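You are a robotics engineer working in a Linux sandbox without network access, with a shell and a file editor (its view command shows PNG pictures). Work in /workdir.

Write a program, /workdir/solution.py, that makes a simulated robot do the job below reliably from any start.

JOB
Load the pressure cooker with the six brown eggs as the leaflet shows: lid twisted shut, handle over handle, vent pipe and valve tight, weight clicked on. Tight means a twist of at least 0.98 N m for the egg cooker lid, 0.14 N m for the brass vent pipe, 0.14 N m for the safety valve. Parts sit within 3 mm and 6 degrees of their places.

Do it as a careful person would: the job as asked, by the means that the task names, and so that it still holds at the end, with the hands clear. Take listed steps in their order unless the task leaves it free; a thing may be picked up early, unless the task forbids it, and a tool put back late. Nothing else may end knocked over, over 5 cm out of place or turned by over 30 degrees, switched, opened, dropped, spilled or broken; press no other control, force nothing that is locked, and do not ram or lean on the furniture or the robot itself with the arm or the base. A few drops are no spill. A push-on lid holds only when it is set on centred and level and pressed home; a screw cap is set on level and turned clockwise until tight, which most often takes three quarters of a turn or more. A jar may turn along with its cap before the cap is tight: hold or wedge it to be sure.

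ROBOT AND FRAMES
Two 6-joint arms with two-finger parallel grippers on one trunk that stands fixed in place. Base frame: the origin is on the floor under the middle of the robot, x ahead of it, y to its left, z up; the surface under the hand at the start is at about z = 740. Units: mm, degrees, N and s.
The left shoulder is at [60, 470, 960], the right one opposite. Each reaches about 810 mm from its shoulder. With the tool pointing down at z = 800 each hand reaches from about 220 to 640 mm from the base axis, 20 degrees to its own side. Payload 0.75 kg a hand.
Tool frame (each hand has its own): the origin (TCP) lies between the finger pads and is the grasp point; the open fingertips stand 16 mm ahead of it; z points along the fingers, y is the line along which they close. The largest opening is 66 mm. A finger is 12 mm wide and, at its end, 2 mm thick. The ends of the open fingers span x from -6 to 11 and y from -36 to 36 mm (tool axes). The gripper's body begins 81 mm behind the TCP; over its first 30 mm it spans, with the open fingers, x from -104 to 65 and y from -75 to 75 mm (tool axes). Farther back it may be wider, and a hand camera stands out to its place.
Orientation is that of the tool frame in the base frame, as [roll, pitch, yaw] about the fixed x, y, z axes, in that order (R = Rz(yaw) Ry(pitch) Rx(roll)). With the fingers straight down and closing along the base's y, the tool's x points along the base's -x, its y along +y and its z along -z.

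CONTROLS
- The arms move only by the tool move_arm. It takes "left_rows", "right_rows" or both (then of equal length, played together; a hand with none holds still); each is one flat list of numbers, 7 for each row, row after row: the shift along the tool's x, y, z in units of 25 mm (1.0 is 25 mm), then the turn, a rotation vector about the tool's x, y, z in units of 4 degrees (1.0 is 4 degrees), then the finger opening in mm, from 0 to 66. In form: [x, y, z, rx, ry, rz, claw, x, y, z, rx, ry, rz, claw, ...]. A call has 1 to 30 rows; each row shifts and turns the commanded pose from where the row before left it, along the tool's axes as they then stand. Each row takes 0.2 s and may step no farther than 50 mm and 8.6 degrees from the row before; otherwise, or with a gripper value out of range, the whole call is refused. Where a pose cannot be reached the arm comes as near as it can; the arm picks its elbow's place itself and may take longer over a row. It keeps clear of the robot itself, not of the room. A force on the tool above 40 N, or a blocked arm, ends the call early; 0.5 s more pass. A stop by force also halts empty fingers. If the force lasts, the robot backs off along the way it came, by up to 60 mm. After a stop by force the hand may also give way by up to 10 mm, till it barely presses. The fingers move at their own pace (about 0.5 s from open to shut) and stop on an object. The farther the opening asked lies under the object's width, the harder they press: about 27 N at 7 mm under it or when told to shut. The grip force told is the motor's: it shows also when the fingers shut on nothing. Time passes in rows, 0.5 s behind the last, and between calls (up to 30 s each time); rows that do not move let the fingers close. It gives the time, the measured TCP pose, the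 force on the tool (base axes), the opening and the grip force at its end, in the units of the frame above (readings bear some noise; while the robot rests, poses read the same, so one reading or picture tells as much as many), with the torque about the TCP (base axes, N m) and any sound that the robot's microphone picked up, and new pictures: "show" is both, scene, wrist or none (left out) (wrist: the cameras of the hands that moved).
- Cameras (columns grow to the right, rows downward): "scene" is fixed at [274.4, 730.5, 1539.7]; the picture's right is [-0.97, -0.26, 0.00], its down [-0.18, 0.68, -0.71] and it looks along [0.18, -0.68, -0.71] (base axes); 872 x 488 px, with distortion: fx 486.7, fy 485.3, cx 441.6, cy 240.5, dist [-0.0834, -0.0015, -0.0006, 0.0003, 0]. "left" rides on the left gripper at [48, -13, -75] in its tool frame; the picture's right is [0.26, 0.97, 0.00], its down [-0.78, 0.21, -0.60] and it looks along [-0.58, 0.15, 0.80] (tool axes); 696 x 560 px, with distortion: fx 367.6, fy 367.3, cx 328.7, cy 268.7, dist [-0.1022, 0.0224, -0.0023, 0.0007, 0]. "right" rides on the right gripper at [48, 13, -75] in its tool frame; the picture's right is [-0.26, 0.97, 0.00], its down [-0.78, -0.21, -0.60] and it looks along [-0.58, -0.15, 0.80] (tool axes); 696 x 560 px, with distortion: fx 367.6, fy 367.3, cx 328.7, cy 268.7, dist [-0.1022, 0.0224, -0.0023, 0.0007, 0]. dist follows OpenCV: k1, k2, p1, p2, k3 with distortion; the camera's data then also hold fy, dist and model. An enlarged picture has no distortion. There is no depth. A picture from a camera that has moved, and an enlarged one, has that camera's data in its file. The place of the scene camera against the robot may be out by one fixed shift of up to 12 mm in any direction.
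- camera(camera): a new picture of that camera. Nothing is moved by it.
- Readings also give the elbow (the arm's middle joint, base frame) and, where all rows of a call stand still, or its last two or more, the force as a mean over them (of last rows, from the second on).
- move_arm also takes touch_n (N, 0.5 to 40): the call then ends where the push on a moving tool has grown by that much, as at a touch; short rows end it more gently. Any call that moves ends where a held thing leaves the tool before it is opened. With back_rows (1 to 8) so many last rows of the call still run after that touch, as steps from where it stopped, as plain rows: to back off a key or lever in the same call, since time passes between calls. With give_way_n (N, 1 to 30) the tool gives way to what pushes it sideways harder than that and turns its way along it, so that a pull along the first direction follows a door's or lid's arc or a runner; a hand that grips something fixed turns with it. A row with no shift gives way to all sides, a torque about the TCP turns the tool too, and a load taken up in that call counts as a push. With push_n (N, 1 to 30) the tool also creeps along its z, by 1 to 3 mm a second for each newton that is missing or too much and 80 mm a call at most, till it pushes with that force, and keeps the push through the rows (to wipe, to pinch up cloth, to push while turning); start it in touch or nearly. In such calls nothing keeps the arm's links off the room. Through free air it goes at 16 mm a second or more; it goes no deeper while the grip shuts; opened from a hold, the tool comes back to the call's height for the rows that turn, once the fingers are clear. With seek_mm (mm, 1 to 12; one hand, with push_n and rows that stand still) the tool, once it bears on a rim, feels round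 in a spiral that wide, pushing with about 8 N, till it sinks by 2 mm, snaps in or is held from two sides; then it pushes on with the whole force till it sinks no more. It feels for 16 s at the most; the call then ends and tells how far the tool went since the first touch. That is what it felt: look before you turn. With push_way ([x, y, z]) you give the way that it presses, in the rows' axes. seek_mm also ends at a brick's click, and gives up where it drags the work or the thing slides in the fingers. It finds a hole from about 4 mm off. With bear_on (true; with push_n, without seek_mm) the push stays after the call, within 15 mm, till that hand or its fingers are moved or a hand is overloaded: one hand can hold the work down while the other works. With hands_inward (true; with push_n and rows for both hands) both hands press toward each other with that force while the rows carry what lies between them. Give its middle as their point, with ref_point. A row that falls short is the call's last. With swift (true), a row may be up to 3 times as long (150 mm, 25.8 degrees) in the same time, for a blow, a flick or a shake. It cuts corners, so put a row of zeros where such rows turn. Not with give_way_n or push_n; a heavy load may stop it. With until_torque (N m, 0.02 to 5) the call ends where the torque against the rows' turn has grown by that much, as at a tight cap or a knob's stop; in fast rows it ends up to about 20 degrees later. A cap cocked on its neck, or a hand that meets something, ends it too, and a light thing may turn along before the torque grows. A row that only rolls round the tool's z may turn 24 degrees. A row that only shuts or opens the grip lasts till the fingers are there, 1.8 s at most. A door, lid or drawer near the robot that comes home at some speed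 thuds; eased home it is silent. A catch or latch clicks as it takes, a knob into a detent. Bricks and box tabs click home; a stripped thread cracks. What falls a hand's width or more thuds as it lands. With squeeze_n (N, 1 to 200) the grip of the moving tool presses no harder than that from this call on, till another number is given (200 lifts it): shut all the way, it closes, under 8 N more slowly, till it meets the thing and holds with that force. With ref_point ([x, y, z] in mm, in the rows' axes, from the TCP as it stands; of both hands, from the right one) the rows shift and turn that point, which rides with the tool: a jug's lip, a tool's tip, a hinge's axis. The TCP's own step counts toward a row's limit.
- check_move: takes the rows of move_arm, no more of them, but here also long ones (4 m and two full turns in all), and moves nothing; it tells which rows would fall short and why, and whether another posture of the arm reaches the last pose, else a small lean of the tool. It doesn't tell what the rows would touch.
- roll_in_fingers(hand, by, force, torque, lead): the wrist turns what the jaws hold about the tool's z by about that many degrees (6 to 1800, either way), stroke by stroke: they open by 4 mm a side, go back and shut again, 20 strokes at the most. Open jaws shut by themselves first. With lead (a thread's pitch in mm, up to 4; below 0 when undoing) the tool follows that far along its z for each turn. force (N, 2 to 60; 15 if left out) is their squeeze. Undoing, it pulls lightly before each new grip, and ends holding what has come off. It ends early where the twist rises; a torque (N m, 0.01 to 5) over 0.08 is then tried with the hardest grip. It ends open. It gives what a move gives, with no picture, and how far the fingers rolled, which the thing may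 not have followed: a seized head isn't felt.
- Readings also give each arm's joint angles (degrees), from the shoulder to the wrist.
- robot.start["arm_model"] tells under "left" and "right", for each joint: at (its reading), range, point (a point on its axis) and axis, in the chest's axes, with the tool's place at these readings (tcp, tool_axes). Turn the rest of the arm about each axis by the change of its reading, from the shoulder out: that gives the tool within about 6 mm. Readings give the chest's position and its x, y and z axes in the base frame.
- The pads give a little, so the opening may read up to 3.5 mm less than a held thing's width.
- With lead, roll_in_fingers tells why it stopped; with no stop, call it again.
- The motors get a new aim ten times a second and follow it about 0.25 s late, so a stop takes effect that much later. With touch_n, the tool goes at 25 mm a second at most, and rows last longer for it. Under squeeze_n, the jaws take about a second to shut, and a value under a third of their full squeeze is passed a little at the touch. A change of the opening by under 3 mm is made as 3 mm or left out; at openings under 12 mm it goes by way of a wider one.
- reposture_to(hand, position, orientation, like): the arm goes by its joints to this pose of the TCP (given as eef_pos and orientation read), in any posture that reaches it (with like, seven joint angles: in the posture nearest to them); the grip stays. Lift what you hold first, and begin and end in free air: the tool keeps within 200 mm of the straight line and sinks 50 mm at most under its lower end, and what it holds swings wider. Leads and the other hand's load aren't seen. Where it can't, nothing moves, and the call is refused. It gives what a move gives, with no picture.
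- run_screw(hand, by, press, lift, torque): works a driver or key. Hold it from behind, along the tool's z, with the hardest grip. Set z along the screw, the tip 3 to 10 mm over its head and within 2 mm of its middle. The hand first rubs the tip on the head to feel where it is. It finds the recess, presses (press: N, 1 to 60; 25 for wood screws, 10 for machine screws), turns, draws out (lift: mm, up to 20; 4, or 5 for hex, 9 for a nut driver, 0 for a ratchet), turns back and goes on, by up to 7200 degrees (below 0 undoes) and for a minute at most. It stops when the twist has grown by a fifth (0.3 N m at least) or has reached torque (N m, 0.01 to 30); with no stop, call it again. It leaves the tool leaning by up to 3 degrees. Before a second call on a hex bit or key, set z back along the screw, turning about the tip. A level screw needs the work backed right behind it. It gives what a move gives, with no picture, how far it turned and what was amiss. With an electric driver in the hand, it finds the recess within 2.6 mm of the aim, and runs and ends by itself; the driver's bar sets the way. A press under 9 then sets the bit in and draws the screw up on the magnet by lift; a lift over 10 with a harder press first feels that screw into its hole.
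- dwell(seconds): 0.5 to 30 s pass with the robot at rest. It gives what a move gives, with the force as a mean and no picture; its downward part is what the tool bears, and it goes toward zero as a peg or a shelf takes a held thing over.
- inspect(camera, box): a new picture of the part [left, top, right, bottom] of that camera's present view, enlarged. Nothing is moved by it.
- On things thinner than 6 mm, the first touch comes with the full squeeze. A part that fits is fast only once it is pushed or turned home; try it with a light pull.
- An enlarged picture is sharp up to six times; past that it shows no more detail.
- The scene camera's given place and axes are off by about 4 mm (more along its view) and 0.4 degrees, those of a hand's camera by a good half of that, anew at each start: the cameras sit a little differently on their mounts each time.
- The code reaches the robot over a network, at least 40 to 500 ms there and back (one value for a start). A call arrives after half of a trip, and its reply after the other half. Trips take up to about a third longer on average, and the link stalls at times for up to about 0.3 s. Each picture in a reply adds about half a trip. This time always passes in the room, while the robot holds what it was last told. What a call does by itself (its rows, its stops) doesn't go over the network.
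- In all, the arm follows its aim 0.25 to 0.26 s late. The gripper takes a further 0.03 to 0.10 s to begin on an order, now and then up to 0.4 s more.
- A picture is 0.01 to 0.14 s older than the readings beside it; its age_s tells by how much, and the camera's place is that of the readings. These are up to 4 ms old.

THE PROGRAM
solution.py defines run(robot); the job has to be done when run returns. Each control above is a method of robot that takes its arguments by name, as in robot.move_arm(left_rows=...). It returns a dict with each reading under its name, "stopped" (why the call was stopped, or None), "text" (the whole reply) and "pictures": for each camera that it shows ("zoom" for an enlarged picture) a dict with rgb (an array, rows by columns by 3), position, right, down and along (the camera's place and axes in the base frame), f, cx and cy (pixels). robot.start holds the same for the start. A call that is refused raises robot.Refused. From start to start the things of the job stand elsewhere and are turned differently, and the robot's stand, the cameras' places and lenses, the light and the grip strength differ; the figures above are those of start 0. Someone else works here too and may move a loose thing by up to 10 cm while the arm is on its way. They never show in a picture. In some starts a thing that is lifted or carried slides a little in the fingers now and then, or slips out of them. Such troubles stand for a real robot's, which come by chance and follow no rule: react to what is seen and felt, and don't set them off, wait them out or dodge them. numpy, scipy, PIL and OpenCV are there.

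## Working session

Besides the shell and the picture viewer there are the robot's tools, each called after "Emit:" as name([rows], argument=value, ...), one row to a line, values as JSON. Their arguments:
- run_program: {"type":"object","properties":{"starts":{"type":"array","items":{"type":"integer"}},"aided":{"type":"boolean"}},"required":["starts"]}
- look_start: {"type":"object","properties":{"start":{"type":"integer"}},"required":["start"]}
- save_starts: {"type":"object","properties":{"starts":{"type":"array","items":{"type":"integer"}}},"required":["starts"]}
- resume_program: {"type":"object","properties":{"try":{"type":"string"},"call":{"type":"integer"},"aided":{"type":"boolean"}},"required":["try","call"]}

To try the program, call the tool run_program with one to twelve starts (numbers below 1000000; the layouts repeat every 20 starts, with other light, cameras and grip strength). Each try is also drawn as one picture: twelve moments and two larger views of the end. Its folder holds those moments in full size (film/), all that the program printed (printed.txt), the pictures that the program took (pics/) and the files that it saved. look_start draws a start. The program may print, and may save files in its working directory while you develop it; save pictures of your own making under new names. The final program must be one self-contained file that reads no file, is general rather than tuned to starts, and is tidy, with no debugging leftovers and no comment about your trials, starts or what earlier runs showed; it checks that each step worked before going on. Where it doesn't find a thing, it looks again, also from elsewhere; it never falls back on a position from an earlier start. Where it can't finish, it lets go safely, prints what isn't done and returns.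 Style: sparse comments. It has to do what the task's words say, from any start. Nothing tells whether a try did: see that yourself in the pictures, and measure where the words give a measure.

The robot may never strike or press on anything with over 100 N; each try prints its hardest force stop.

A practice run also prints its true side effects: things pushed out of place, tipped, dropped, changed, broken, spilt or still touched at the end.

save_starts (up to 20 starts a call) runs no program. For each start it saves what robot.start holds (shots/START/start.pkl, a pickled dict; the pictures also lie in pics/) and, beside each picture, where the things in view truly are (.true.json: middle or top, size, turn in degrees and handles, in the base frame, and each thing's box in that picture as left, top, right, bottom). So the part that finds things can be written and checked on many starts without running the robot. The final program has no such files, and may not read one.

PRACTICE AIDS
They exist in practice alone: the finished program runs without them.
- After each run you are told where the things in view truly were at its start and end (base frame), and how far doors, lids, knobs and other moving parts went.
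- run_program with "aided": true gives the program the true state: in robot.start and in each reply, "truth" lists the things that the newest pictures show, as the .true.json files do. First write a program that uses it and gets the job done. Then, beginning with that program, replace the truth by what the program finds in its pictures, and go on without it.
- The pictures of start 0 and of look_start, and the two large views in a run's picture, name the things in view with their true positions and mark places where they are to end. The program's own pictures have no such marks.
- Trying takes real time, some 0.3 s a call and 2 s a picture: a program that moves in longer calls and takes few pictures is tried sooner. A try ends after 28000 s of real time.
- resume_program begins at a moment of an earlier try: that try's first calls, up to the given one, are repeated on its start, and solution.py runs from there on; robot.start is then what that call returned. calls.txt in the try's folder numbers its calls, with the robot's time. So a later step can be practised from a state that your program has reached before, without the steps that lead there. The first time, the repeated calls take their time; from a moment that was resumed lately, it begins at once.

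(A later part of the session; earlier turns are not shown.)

View /workdir/pics/ov0.png

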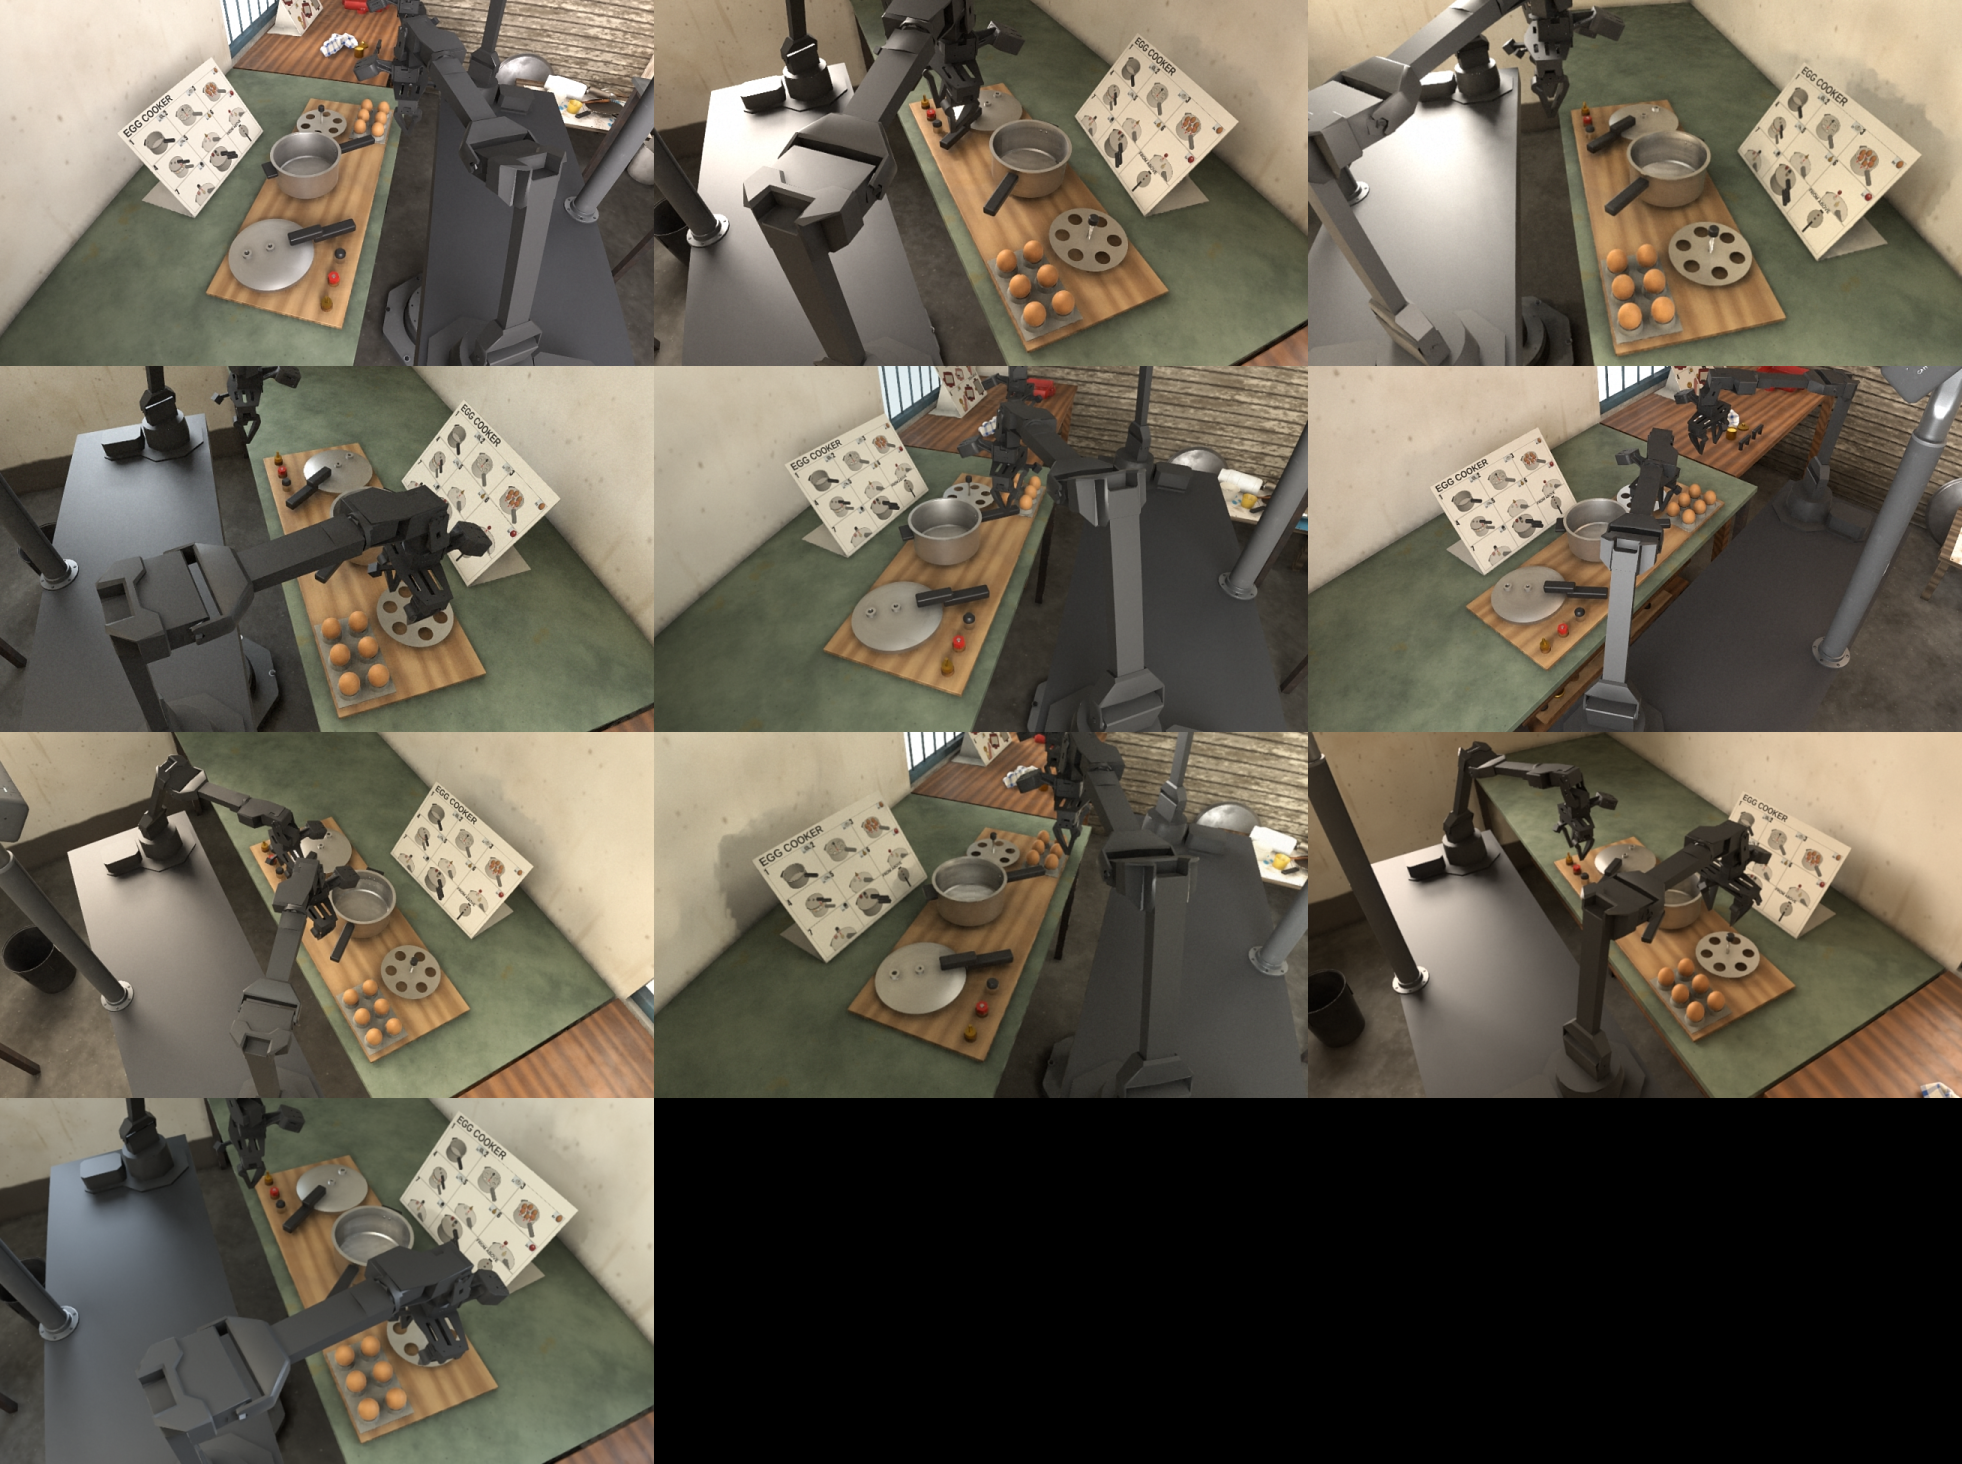

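View /workdir/pics/ov1.png

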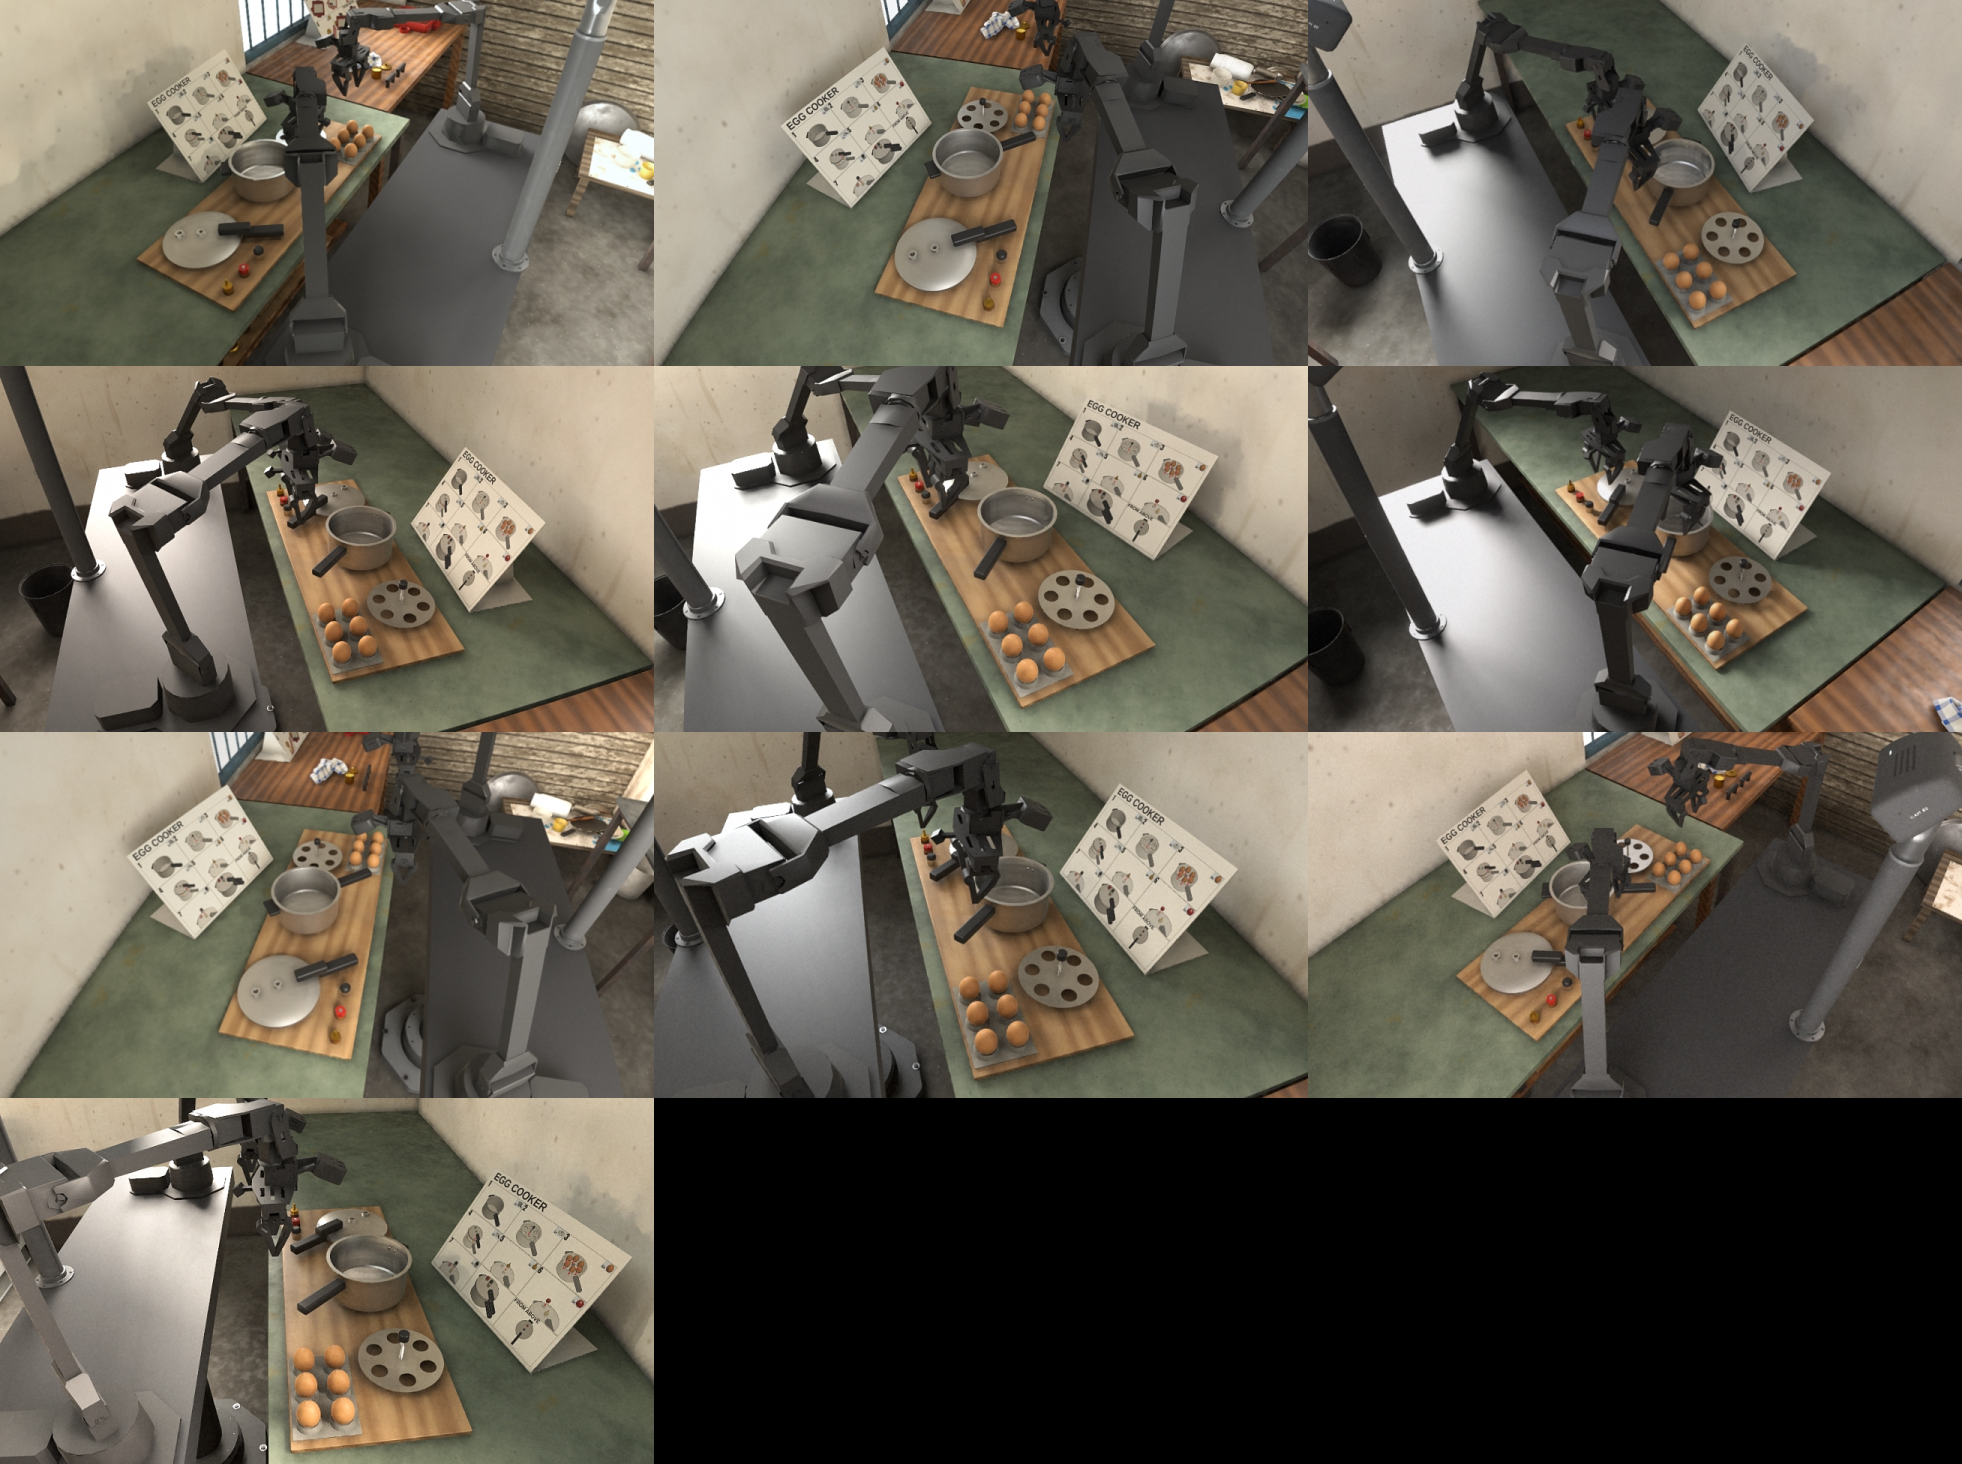

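```bash
cd /workdir; python3 -c "
import json,pickle
for i in range(20):
    t=json.load(open(f'shots/{i}/pics/000_scene.true.json'))['things']
    s=pickle.load(open(f'shots/{i}/start.pkl','rb'))
    print(i, s['left_eef_pos'], s['right_eef_pos'], s['pictures']['scene']['position'])
    print('   ', ' | '.join(f\"{x['name'].split()[-1]} {[int(v) for v in x['centre']]} {x['yaw']:.0f}\" for x in t if x['name']!='brown egg'))
    print('    eggs', [[int(v) for v in x['centre']] for x in t if x['name']=='brown egg'], {tuple(x['size']) for x in t if x['name']=='brown egg'})
    if i<4: print('    ', [x['size'] for x in t if x['name']!='brown egg'])
"
```

```text
0 [281.1, 69.9, 1073.9] [303.6, -182.0, 1118.4] [ 274.4  730.5 1539.7]
    rack [570, -275, 797] -90 | lid [502, 237, 779] -55 | pipe [380, 370, 777] -90 | valve [380, 305, 768] -90 | weight [380, 240, 770] -90 | pot [508, -51, 802] -50 | board [500, -20, 754] -90
    eggs [[433, -270, 785], [433, -335, 785], [433, -400, 785], [371, -270, 785], [371, -335, 785], [371, -400, 785]] {(43.0, 43.0, 56.0)}
     [[176.0, 176.0, 90.0], [216.0, 333.0, 54.0], [24.0, 24.0, 42.0], [27.0, 23.0, 24.0], [28.0, 28.0, 36.0], [204.0, 353.0, 100.0], [860.0, 330.0, 28.0]]
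1 [278.9, 76.7, 1049.0] [303.1, -182.3, 1121.8] [ 149.3 -707.8 1520.5]
    rack [570, -275, 797] -90 | lid [502, 236, 779] -55 | pipe [380, 370, 777] -90 | valve [380, 305, 768] -90 | weight [380, 240, 770] -90 | pot [508, -51, 802] -50 | board [500, -20, 754] -90
    eggs [[433, -270, 785], [433, -335, 785], [433, -400, 785], [371, -270, 785], [371, -335, 785], [371, -400, 785]] {(43.0, 43.0, 56.0)}
     [[176.0, 176.0, 90.0], [216.0, 333.0, 54.0], [24.0, 24.0, 42.0], [27.0, 23.0, 24.0], [28.0, 28.0, 36.0], [204.0, 353.0, 100.0], [860.0, 330.0, 28.0]]
2 [287.3, 31.7, 1044.7] [289.6, -203.7, 1129.1] [ 296.4 -812.6 1461.2]
    rack [570, -275, 797] -90 | lid [502, 236, 779] -55 | pipe [380, 370, 777] -90 | valve [380, 305, 768] -90 | weight [380, 240, 770] -90 | pot [508, -51, 802] -50 | board [500, -20, 754] -90
    eggs [[433, -270, 785], [433, -335, 785], [433, -400, 785], [371, -270, 785], [371, -335, 785], [371, -400, 785]] {(43.0, 43.0, 56.0)}
     [[176.0, 176.0, 90.0], [216.0, 333.0, 54.0], [24.0, 24.0, 42.0], [27.0, 23.0, 24.0], [28.0, 28.0, 36.0], [204.0, 353.0, 100.0], [860.0, 330.0, 28.0]]
3 [280.0, 73.4, 1079.9] [456.0, -383.2, 1024.4] [ 244.3 -689.4 1579.5]
    rack [570, -275, 797] -90 | lid [502, 236, 779] -55 | pipe [380, 370, 777] -90 | valve [380, 305, 768] -90 | weight [380, 240, 770] -90 | pot [508, -51, 802] -50 | board [500, -20, 754] -90
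    eggs [[433, -270, 785], [433, -335, 785], [433, -400, 785], [371, -270, 785], [371, -335, 785], [371, -400, 785]] {(43.0, 43.0, 56.0)}
     [[176.0, 176.0, 90.0], [216.0, 333.0, 54.0], [24.0, 24.0, 42.0], [27.0, 23.0, 24.0], [28.0, 28.0, 36.0], [204.0, 353.0, 100.0], [860.0, 330.0, 28.0]]
4 [345.5, 73.0, 999.7] [405.3, -284.3, 1037.6] [ 166.3  767.9 1452.9]
    rack [570, -275, 797] -90 | lid [502, 236, 779] -55 | pipe [380, 370, 777] -90 | valve [380, 305, 768] -90 | weight [380, 240, 770] -90 | pot [508, -51, 802] -50 | board [500, -20, 754] -90
    eggs [[433, -270, 785], [433, -335, 785], [433, -400, 785], [371, -270, 785], [371, -335, 785], [371, -400, 785]] {(43.0, 43.0, 56.0)}
5 [286.5, 38.7, 1039.2] [323.5, -265.3, 1075.3] [-242.1  765.6 1763.6]
    rack [570, -275, 797] -90 | lid [502, 236, 779] -55 | pipe [380, 370, 777] -90 | valve [380, 305, 768] -90 | weight [380, 240, 770] -90 | pot [508, -51, 802] -50 | board [500, -20, 754] -90
    eggs [[433, -270, 785], [433, -335, 785], [433, -400, 785], [371, -270, 785], [371, -335, 785], [371, -400, 785]] {(43.0, 43.0, 56.0)}
6 [346.4, 66.1, 999.7] [302.7, -183.6, 1090.8] [  72.  -709.4 2018.2]
    rack [570, -275, 797] -90 | lid [502, 237, 779] -55 | pipe [380, 370, 777] -90 | valve [380, 305, 768] -90 | weight [380, 240, 770] -90 | pot [508, -51, 802] -50 | board [500, -20, 754] -90
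    eggs [[433, -270, 785], [433, -335, 785], [433, -400, 785], [371, -270, 785], [371, -335, 785], [371, -400, 785]] {(43.0, 43.0, 56.0)}
7 [285.7, 43.6, 1068.1] [382.5, -245.1, 1064.4] [ 194.   757.1 1493.9]
    rack [570, -275, 797] -90 | lid [502, 236, 779] -55 | pipe [380, 370, 777] -90 | valve [380, 305, 768] -90 | weight [380, 240, 770] -90 | pot [508, -51, 802] -50 | board [500, -20, 754] -90
    eggs [[433, -270, 785], [433, -335, 785], [433, -400, 785], [371, -270, 785], [371, -335, 785], [371, -400, 785]] {(43.0, 43.0, 56.0)}
8 [286.0, 40.1, 1034.7] [455.4, -352.3, 1030.2] [-101.7 -934.8 1720.2]
    rack [570, -275, 797] -90 | lid [502, 236, 779] -55 | pipe [380, 370, 777] -90 | valve [380, 305, 768] -90 | weight [380, 240, 770] -90 | pot [508, -51, 802] -50 | board [500, -20, 754] -90
    eggs [[433, -270, 785], [433, -335, 785], [433, -400, 785], [371, -270, 785], [371, -335, 785], [371, -400, 785]] {(43.0, 43.0, 56.0)}
9 [283.0, 59.3, 1056.1] [438.3, -395.2, 1025.8] [ 195.6 -647.9 1642.3]
    rack [570, -275, 797] -90 | lid [502, 236, 779] -55 | pipe [380, 370, 777] -90 | valve [380, 305, 768] -90 | weight [380, 240, 770] -90 | pot [508, -51, 802] -50 | board [500, -20, 754] -90
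    eggs [[433, -270, 785], [433, -335, 785], [433, -400, 785], [371, -270, 785], [371, -335, 785], [371, -400, 785]] {(43.0, 43.0, 56.0)}
10 [350.6, 38.9, 998.9] [355.6, -219.6, 1053.5] [-191.3  879.6 1709.2]
    rack [570, -275, 797] -90 | lid [502, 236, 779] -55 | pipe [380, 370, 777] -90 | valve [380, 305, 768] -90 | weight [380, 240, 770] -90 | pot [508, -51, 802] -50 | board [500, -20, 754] -90
    eggs [[433, -270, 785], [433, -335, 785], [433, -400, 785], [371, -270, 785], [371, -335, 785], [371, -400, 785]] {(43.0, 43.0, 56.0)}
11 [285.7, 45.7, 1070.2] [381.4, -325.8, 1041.4] [ 294.5  688.9 1641.9]
    rack [570, -275, 797] -90 | lid [502, 236, 779] -55 | pipe [380, 370, 777] -90 | valve [380, 305, 768] -90 | weight [380, 240, 770] -90 | pot [508, -51, 802] -50 | board [500, -20, 754] -90
    eggs [[433, -270, 785], [433, -335, 785], [433, -400, 785], [371, -270, 785], [371, -335, 785], [371, -400, 785]] {(43.0, 43.0, 56.0)}
12 [345.1, 73.2, 1000.3] [278.2, -219.8, 1128.0] [ -19.5 -819.8 1866.9]
    rack [570, -275, 797] -90 | lid [502, 236, 779] -55 | pipe [380, 370, 777] -90 | valve [380, 305, 768] -90 | weight [380, 240, 770] -90 | pot [508, -51, 802] -50 | board [500, -20, 754] -90
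    eggs [[433, -270, 785], [433, -335, 785], [433, -400, 785], [371, -270, 785], [371, -335, 785], [371, -400, 785]] {(43.0, 43.0, 56.0)}
13 [351.5, 30.5, 999.3] [313.3, -277.7, 1107.8] [  156.7 -1064.8  1632.6]
    rack [570, -275, 797] -90 | lid [502, 237, 779] -55 | pipe [380, 370, 777] -90 | valve [380, 305, 768] -90 | weight [380, 240, 770] -90 | pot [508, -51, 802] -50 | board [500, -20, 754] -90
    eggs [[433, -270, 785], [433, -335, 785], [433, -400, 785], [371, -270, 785], [371, -335, 785], [371, -400, 785]] {(43.0, 43.0, 56.0)}
14 [351.6, 26.8, 999.2] [284.3, -211.3, 1124.5] [ 122.3 -754.3 1537.8]
    rack [570, -275, 797] -90 | lid [502, 236, 779] -55 | pipe [380, 370, 777] -90 | valve [380, 305, 768] -90 | weight [380, 240, 770] -90 | pot [508, -51, 802] -50 | board [500, -20, 754] -90
    eggs [[433, -270, 785], [433, -335, 785], [433, -400, 785], [371, -270, 785], [371, -335, 785], [371, -400, 785]] {(43.0, 43.0, 56.0)}
15 [347.1, 66.7, 1022.5] [318.8, -270.8, 1109.9] [-149.7 -833.9 1757.6]
    rack [570, -275, 797] -90 | lid [502, 237, 779] -55 | pipe [380, 370, 777] -90 | valve [380, 305, 768] -90 | weight [380, 240, 770] -90 | pot [508, -51, 802] -50 | board [500, -20, 754] -90
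    eggs [[433, -270, 785], [433, -335, 785], [433, -400, 785], [371, -270, 785], [371, -335, 785], [371, -400, 785]] {(43.0, 43.0, 56.0)}
16 [279.9, 73.6, 1062.2] [304.6, -180.2, 1122.4] [ 323.2  730.5 1615.8]
    rack [570, -275, 797] -90 | lid [502, 236, 779] -55 | pipe [380, 370, 777] -90 | valve [380, 305, 768] -90 | weight [380, 240, 770] -90 | pot [508, -51, 802] -50 | board [500, -20, 754] -90
    eggs [[433, -270, 785], [433, -335, 785], [433, -400, 785], [371, -270, 785], [371, -335, 785], [371, -400, 785]] {(43.0, 43.0, 56.0)}
17 [344.3, 77.6, 1000.0] [381.5, -277.4, 1065.9] [ 253.8 -795.7 1478.9]
    rack [570, -275, 797] -90 | lid [502, 236, 779] -55 | pipe [380, 370, 777] -90 | valve [380, 305, 768] -90 | weight [380, 240, 770] -90 | pot [508, -51, 802] -50 | board [500, -20, 754] -90
    eggs [[433, -270, 785], [433, -335, 785], [433, -400, 785], [371, -270, 785], [371, -335, 785], [371, -400, 785]] {(43.0, 43.0, 56.0)}
18 [343.9, 79.6, 1000.3] [297.5, -191.0, 1120.6] [-195.3  679.5 1894.8]
    rack [570, -275, 797] -90 | lid [502, 236, 779] -55 | pipe [380, 370, 777] -90 | valve [380, 305, 768] -90 | weight [380, 240, 770] -90 | pot [508, -51, 802] -50 | board [500, -20, 754] -90
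    eggs [[433, -270, 785], [433, -335, 785], [433, -400, 785], [371, -270, 785], [371, -335, 785], [371, -400, 785]] {(43.0, 43.0, 56.0)}
19 [286.6, 37.7, 1048.3] [337.4, -246.3, 1060.8] [ 362.5 -878.5 1454.2]
    rack [570, -275, 797] -90 | lid [502, 236, 779] -55 | pipe [380, 370, 777] -90 | valve [380, 305, 768] -90 | weight [380, 240, 770] -90 | pot [508, -51, 802] -50 | board [500, -20, 754] -90
    eggs [[433, -270, 785], [433, -335, 785], [433, -400, 785], [371, -270, 785], [371, -335, 785], [371, -400, 785]] {(43.0, 43.0, 56.0)}
```

```bash
cd /workdir; cat > solution.py <<'EOF'
import numpy as np, cv2
def run(robot):
    print(robot.start.keys())
    print(robot.start.get('truth'))
    def z(cam, box, name):
        r = robot.inspect(camera=cam, box=box)
        p = r['pictures']['zoom']
        print(name, p['rgb'].shape, {k:v for k,v in p.items() if k!='rgb'})
        print(r['text'])
        cv2.imwrite(name+'.png', p['rgb'][:,:,::-1])
    z('right',[370,330,690,555],'leaf_r')
    z('left',[10,350,340,559],'leaf_l')
    z('scene',[150,70,360,300],'leaf_s')
    z('scene',[295,280,485,420],'lid_s')
    z('scene',[340,125,530,275],'pot_s')
    z('scene',[410,320,480,420],'parts_s')
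    z('right',[140,110,390,335],'eggs_r')
EOF
```

```text
(no output)
```

Emit:
run_program(starts=[0], aided=true)

```text
start 0: the program ran to its end; ended at 2 s after 7 calls; force stops 0; side effects: none; picture: runs/003_start0/film.png
truly, at the start (base frame, mm): egg rack middle [570.0, -275.0, 797.0], turned -90.0 degrees; brown egg middle [433.0, -270.0, 785.0], turned -90.0 degrees; brown egg middle [433.0, -335.0, 785.0], turned -90.0 degrees; brown egg middle [433.0, -400.0, 785.0], turned -90.0 degrees; brown egg middle [371.0, -270.0, 785.0], turned -90.0 degrees; brown egg middle [371.0, -335.0, 785.0], turned -90.0 degrees; brown egg middle [371.0, -400.0, 785.0], turned -90.0 degrees; egg cooker lid middle [502.0, 237.0, 779.0], turned -55.0 degrees; brass vent pipe middle [380.0, 370.0, 777.0], turned -90.0 degrees; safety valve middle [380.0, 305.0, 768.0], turned -90.0 degrees; whistle weight middle [380.0, 240.0, 770.0], turned -90.0 degrees; egg cooker pot middle [508.0, -51.0, 802.0], turned -50.0 degrees; cooker parts board middle [500.0, -20.0, 754.0], turned -90.0 degrees
truly, at the end (base frame, mm): egg rack middle [570.0, -275.0, 797.0], turned -90.0 degrees; brown egg middle [433.0, -270.0, 785.0], turned -90.0 degrees; brown egg middle [433.0, -335.0, 785.0], turned -90.0 degrees; brown egg middle [433.0, -400.0, 785.0], turned -90.0 degrees; brown egg middle [371.0, -270.0, 785.0], turned -90.0 degrees; brown egg middle [371.0, -335.0, 785.0], turned -90.0 degrees; brown egg middle [371.0, -400.0, 785.0], turned -90.0 degrees; egg cooker lid middle [502.0, 237.0, 779.0], turned -55.0 degrees; brass vent pipe middle [380.0, 370.0, 777.0], turned -90.0 degrees; safety valve middle [380.0, 305.0, 768.0], turned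 -90.0 degrees; whistle weight middle [380.0, 240.0, 770.0], turned -90.0 degrees; egg cooker pot middle [508.0, -51.0, 802.0], turned -50.0 degrees; cooker parts board middle [500.0, -20.0, 754.0], turned -90.0 degrees
.0, 770.0], 'size': [28.0, 28.0, 36.0], 'yaw': -90.0, 'tilt': 0, 'foot_top_z': [752.0, 788.0]}, {'name': 'egg cooker pot', 'centre': [508.0, -51.0, 802.0], 'size': [204.0, 353.0, 100.0], 'yaw': -50.0, 'tilt': 0, 'foot_top_z': [752.0, 852.0]}, {'name': 'cooker parts board', 'centre': [500.0, -20.0, 754.0], 'size': [860.0, 330.0, 28.0], 'yaw': -90.0, 'tilt': 0, 'foot_top_z': [740.0, 768.0]}]
leaf_r (562, 696, 3) {'position': array([ 255.6, -168.6, 1193.2]), 'right': array([ 0.2513,  0.9677, -0.02  ]), 'down': array([ 0.7838, -0.1913,  0.5908]), 'along': array([ 0.5679, -0.1641, -0.8065]), 'f': 696.3, 'cx': -78.7, 'cy': -75.8, 'age_s': 0.033}
1.89 times; it has an f, cx and cy of its own
leaf_l (562, 696, 3) {'position': array([ 234.7,   56.4, 1149.4]), 'right': array([-0.2521,  0.9675,  0.0199]), 'down': array([0.7827, 0.1918, 0.5921]), 'along': array([ 0.569 ,  0.1648, -0.8056]), 'f': 685.8, 'cx': 673.8, 'cy': -66.2, 'age_s': 0.036}
1.87 times; it has an f, cx and cy of its own
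leaf_s (487, 872, 3) {'position': array([ 274.4,  730.5, 1539.7]), 'right': array([-0.9665, -0.2568,  0.    ]), 'down': array([-0.1819,  0.6847, -0.7057]), 'along': array([ 0.1812, -0.6821, -0.7085]), 'f': 985.5, 'cx': 827.8, 'cy': 361.8, 'age_s': 0.035}
2.02 times; it has an f, cx and cy of its own
lid_s (487, 872, 3) {'position': array([ 274.4,  730.5, 1539.7]), 'right': array([-0.9665, -0.2568,  0.    ]), 'down': array([-0.1819,  0.6847, -0.7057]), 'along': array([ 0.1812, -0.6821, -0.7085]), 'f': 1644.8, 'cx': 614.6, 'cy': -134.0, 'age_s': 0.028}
3.38 times; it has an f, cx and cy of its own
pot_s (487, 872, 3) {'position': array([ 274.4,  730.5, 1539.7]), 'right': array([-0.9665, -0.2568,  0.    ]), 'down': array([-0.1819,  0.6847, -0.7057]), 'along': array([ 0.1812, -0.6821, -0.7085]), 'f': 1565.1, 'cx': 457.5, 'cy': 375.6, 'age_s': 0.028}
3.22 times; it has an f, cx and cy of its own
parts_s (487, 872, 3) {'position': array([ 274.4,  730.5, 1539.7]), 'right': array([-0.9665, -0.2568,  0.    ]), 'down': array([-0.1819,  0.6847, -0.7057]), 'along': array([ 0.1812, -0.6821, -0.7085]), 'f': 2313.9, 'cx': 419.6, 'cy': -380.0, 'age_s': 0.045}
4.75 times; it has an f, cx and cy of its own
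eggs_r (562, 696, 3) {'position': array([ 255.8, -168.9, 1192.8]), 'right': array([ 0.2519,  0.9675, -0.0214]), 'down': array([ 0.7834, -0.1909,  0.5915]), 'along': array([ 0.5682, -0.1658, -0.806 ]), 'f': 881.3, 'cx': 509.6, 'cy': 397.0, 'age_s': 0.03}
2.40 times; it has an f, cx and cy of its own
```

```bash
cd /workdir; ls -R runs/003_start0; cat runs/003_start0/calls.txt
```

```text
runs/003_start0:
calls.txt
eggs_r.png
film
film.png
leaf_l.png
leaf_r.png
leaf_s.png
lid_s.png
parts_s.png
pics
pot_s.png
printed.txt
solution.py

runs/003_start0/film:
00_0s.png
01_0s.png
02_0s.png
03_0s.png
04_0s.png
05_0s.png
06_2s.png
07_2s.png
08_2s.png
09_2s.png
10_2s.png
11_2s.png

runs/003_start0/pics:
000_left.json
000_left.png
000_right.json
000_right.png
000_scene.json
000_scene.png
001_zoom.json
001_zoom.png
002_zoom.json
002_zoom.png
003_zoom.json
003_zoom.png
004_zoom.json
004_zoom.png
005_zoom.json
005_zoom.png
006_zoom.json
006_zoom.png
007_zoom.json
007_zoom.png
1 0.1 s inspect
2 0.4 s inspect
3 0.6 s inspect
4 0.9 s inspect
5 1.3 s inspect
6 1.5 s inspect
7 1.8 s inspect
```

View /workdir/runs/003_start0/leaf_s.png

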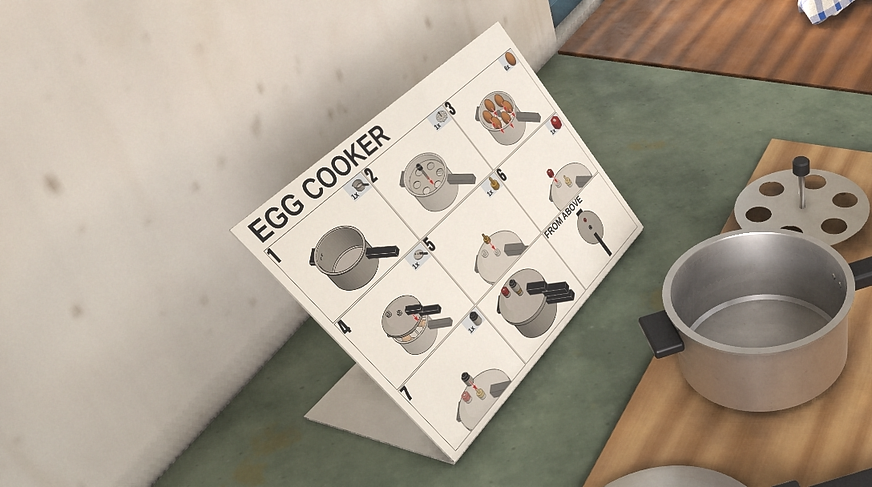

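View /workdir/runs/003_start0/lid_s.png

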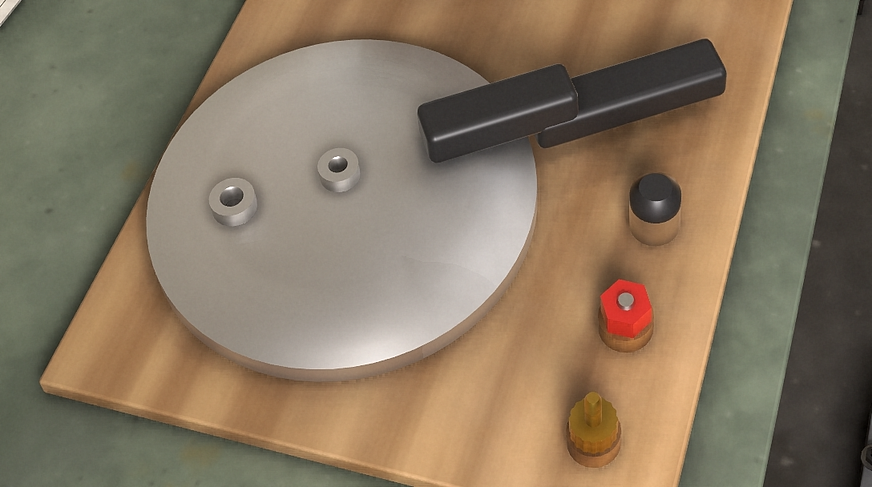

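View /workdir/runs/003_start0/pot_s.png

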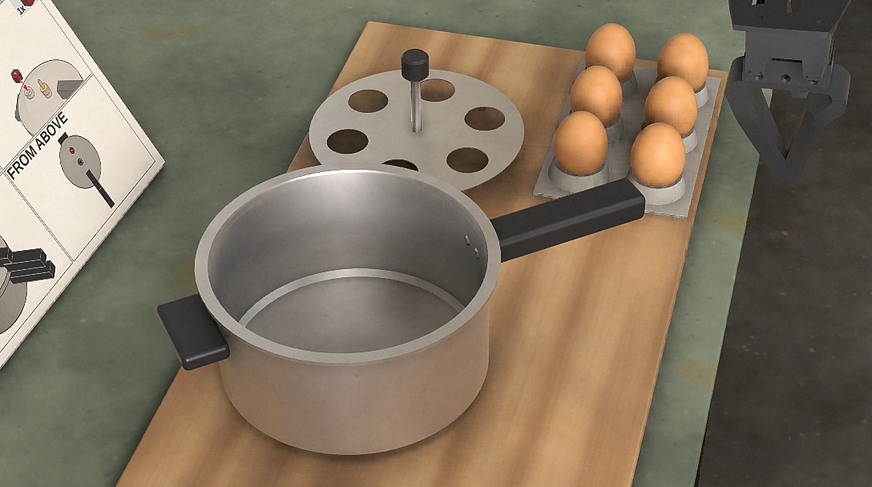

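View /workdir/runs/003_start0/parts_s.png

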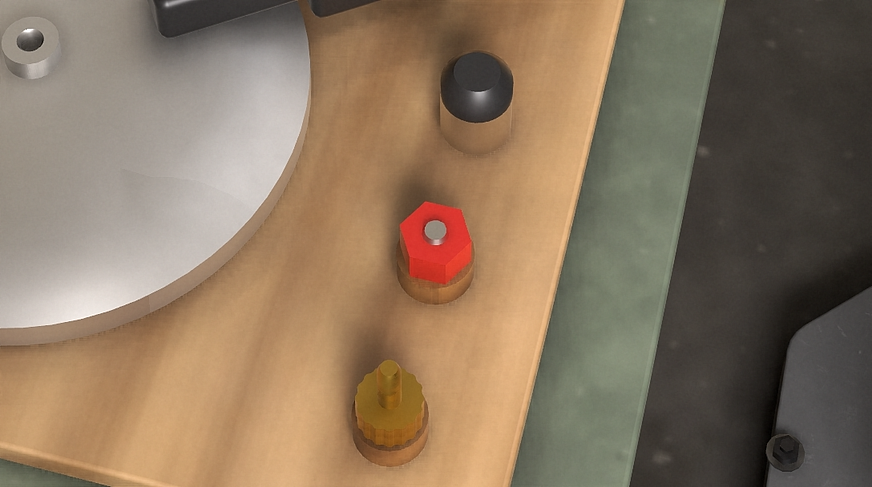

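View /workdir/runs/003_start0/eggs_r.png

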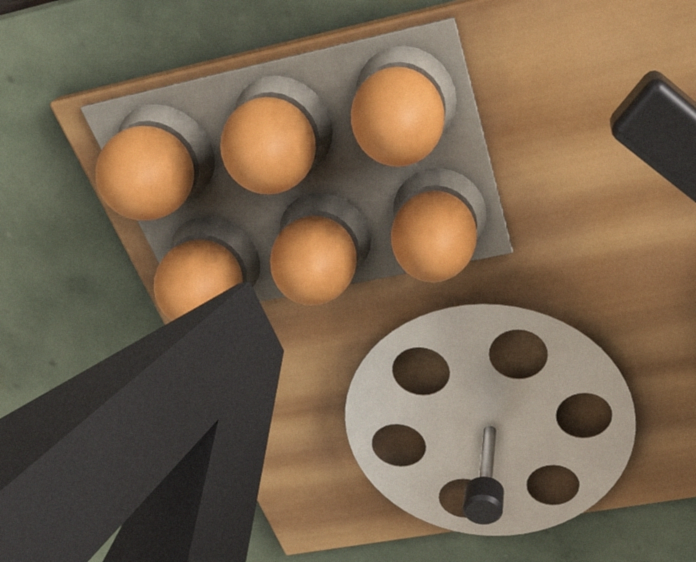

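View /workdir/runs/003_start0/film.png

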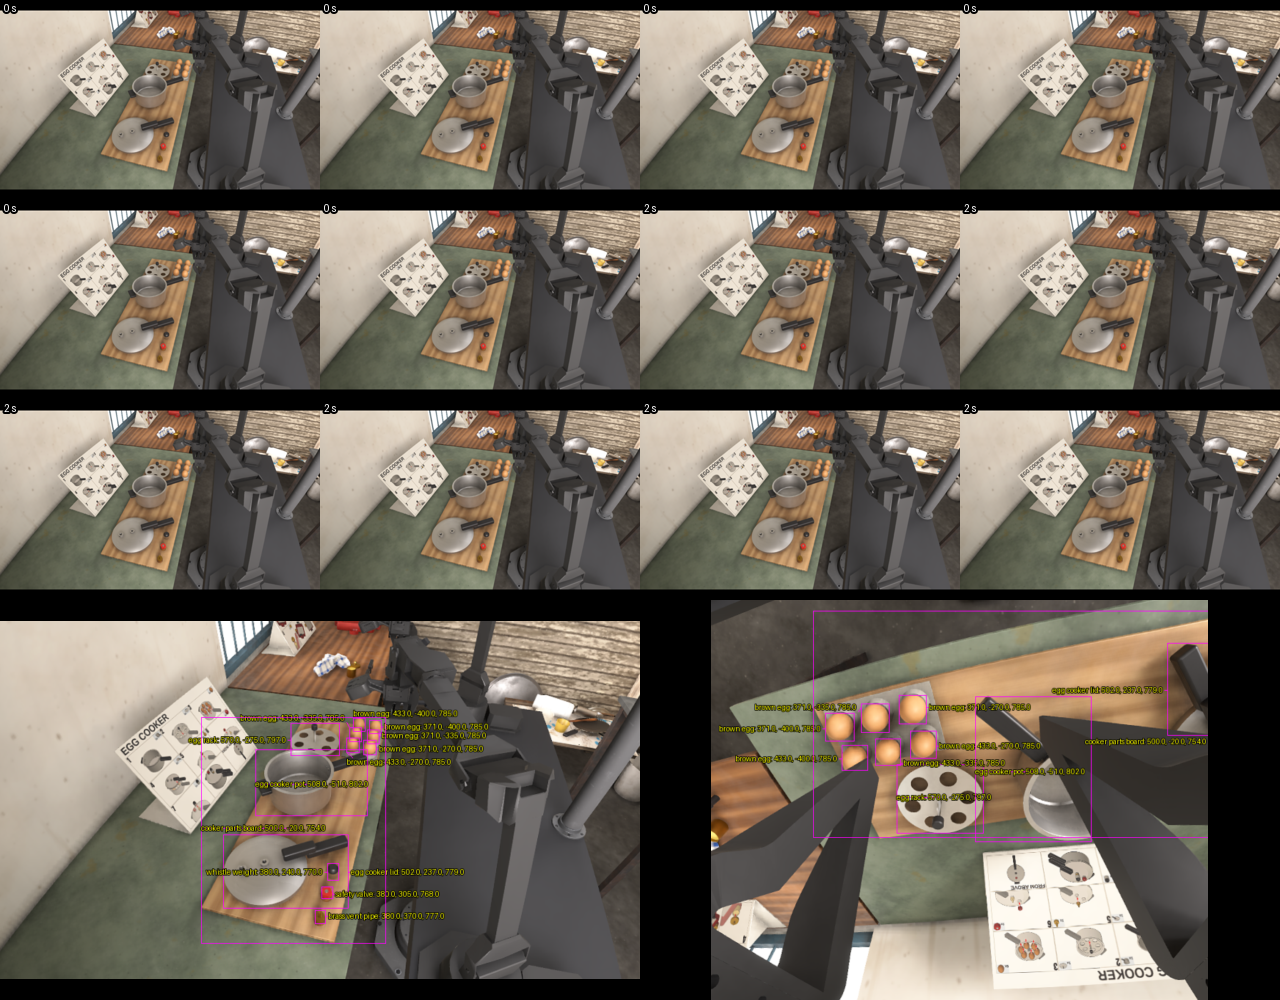

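```bash
cd /workdir; cat > solution.py <<'EOF'
import numpy as np, cv2
def run(robot):
    def z(cam, box, name):
        r = robot.inspect(camera=cam, box=box)
        p = r['pictures']['zoom']
        cv2.imwrite(name+'.png', p['rgb'][::-1,::-1,::-1])
    z('left',[215,500,310,559],'p1')
    z('left',[130,490,225,559],'p2')
    z('left',[35,465,140,545],'p3')
    z('left',[225,455,320,525],'p4')
    z('left',[145,430,245,495],'p5')
    z('left',[55,410,165,480],'p6')
    z('left',[235,405,330,470],'p7')
    z('left',[160,385,255,455],'p8')
    z('left',[85,365,180,435],'p9')
    z('right',[540,440,640,520],'p1r')
EOF
```

```text
(no output)
```

Emit:
run_program(starts=[0], aided=true)

```text
start 0: the program ran to its end; ended at 3 s after 10 calls; force stops 0; side effects: none; picture: runs/004_start0/film.png
truly, at the start (base frame, mm): egg rack middle [570.0, -275.0, 797.0], turned -90.0 degrees; brown egg middle [433.0, -270.0, 785.0], turned -90.0 degrees; brown egg middle [433.0, -335.0, 785.0], turned -90.0 degrees; brown egg middle [433.0, -400.0, 785.0], turned -90.0 degrees; brown egg middle [371.0, -270.0, 785.0], turned -90.0 degrees; brown egg middle [371.0, -335.0, 785.0], turned -90.0 degrees; brown egg middle [371.0, -400.0, 785.0], turned -90.0 degrees; egg cooker lid middle [502.0, 237.0, 779.0], turned -55.0 degrees; brass vent pipe middle [380.0, 370.0, 777.0], turned -90.0 degrees; safety valve middle [380.0, 305.0, 768.0], turned -90.0 degrees; whistle weight middle [380.0, 240.0, 770.0], turned -90.0 degrees; egg cooker pot middle [508.0, -51.0, 802.0], turned -50.0 degrees; cooker parts board middle [500.0, -20.0, 754.0], turned -90.0 degrees
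truly, at the end (base frame, mm): egg rack middle [570.0, -275.0, 797.0], turned -90.0 degrees; brown egg middle [433.0, -270.0, 785.0], turned -90.0 degrees; brown egg middle [433.0, -335.0, 785.0], turned -90.0 degrees; brown egg middle [433.0, -400.0, 785.0], turned -90.0 degrees; brown egg middle [371.0, -270.0, 785.0], turned -90.0 degrees; brown egg middle [371.0, -335.0, 785.0], turned -90.0 degrees; brown egg middle [371.0, -400.0, 785.0], turned -90.0 degrees; egg cooker lid middle [502.0, 237.0, 779.0], turned -55.0 degrees; brass vent pipe middle [380.0, 370.0, 777.0], turned -90.0 degrees; safety valve middle [380.0, 305.0, 768.0], turned -90.0 degrees; whistle weight middle [380.0, 240.0, 770.0], turned -90.0 degrees; egg cooker pot middle [508.0, -51.0, 802.0], turned -50.0 degrees; cooker parts board middle [500.0, -20.0, 754.0], turned -90.0 degrees
```

```bash
cd /workdir; python3 -c "
import cv2,numpy as np
ims=[cv2.resize(cv2.imread(f'runs/004_start0/p{i}.png'),(600,484)) for i in range(1,10)]
cv2.imwrite('pics/leaf.png',np.vstack([np.hstack(ims[r*3:r*3+3]) for r in range(3)]))
"
```

```text
(no output)
```

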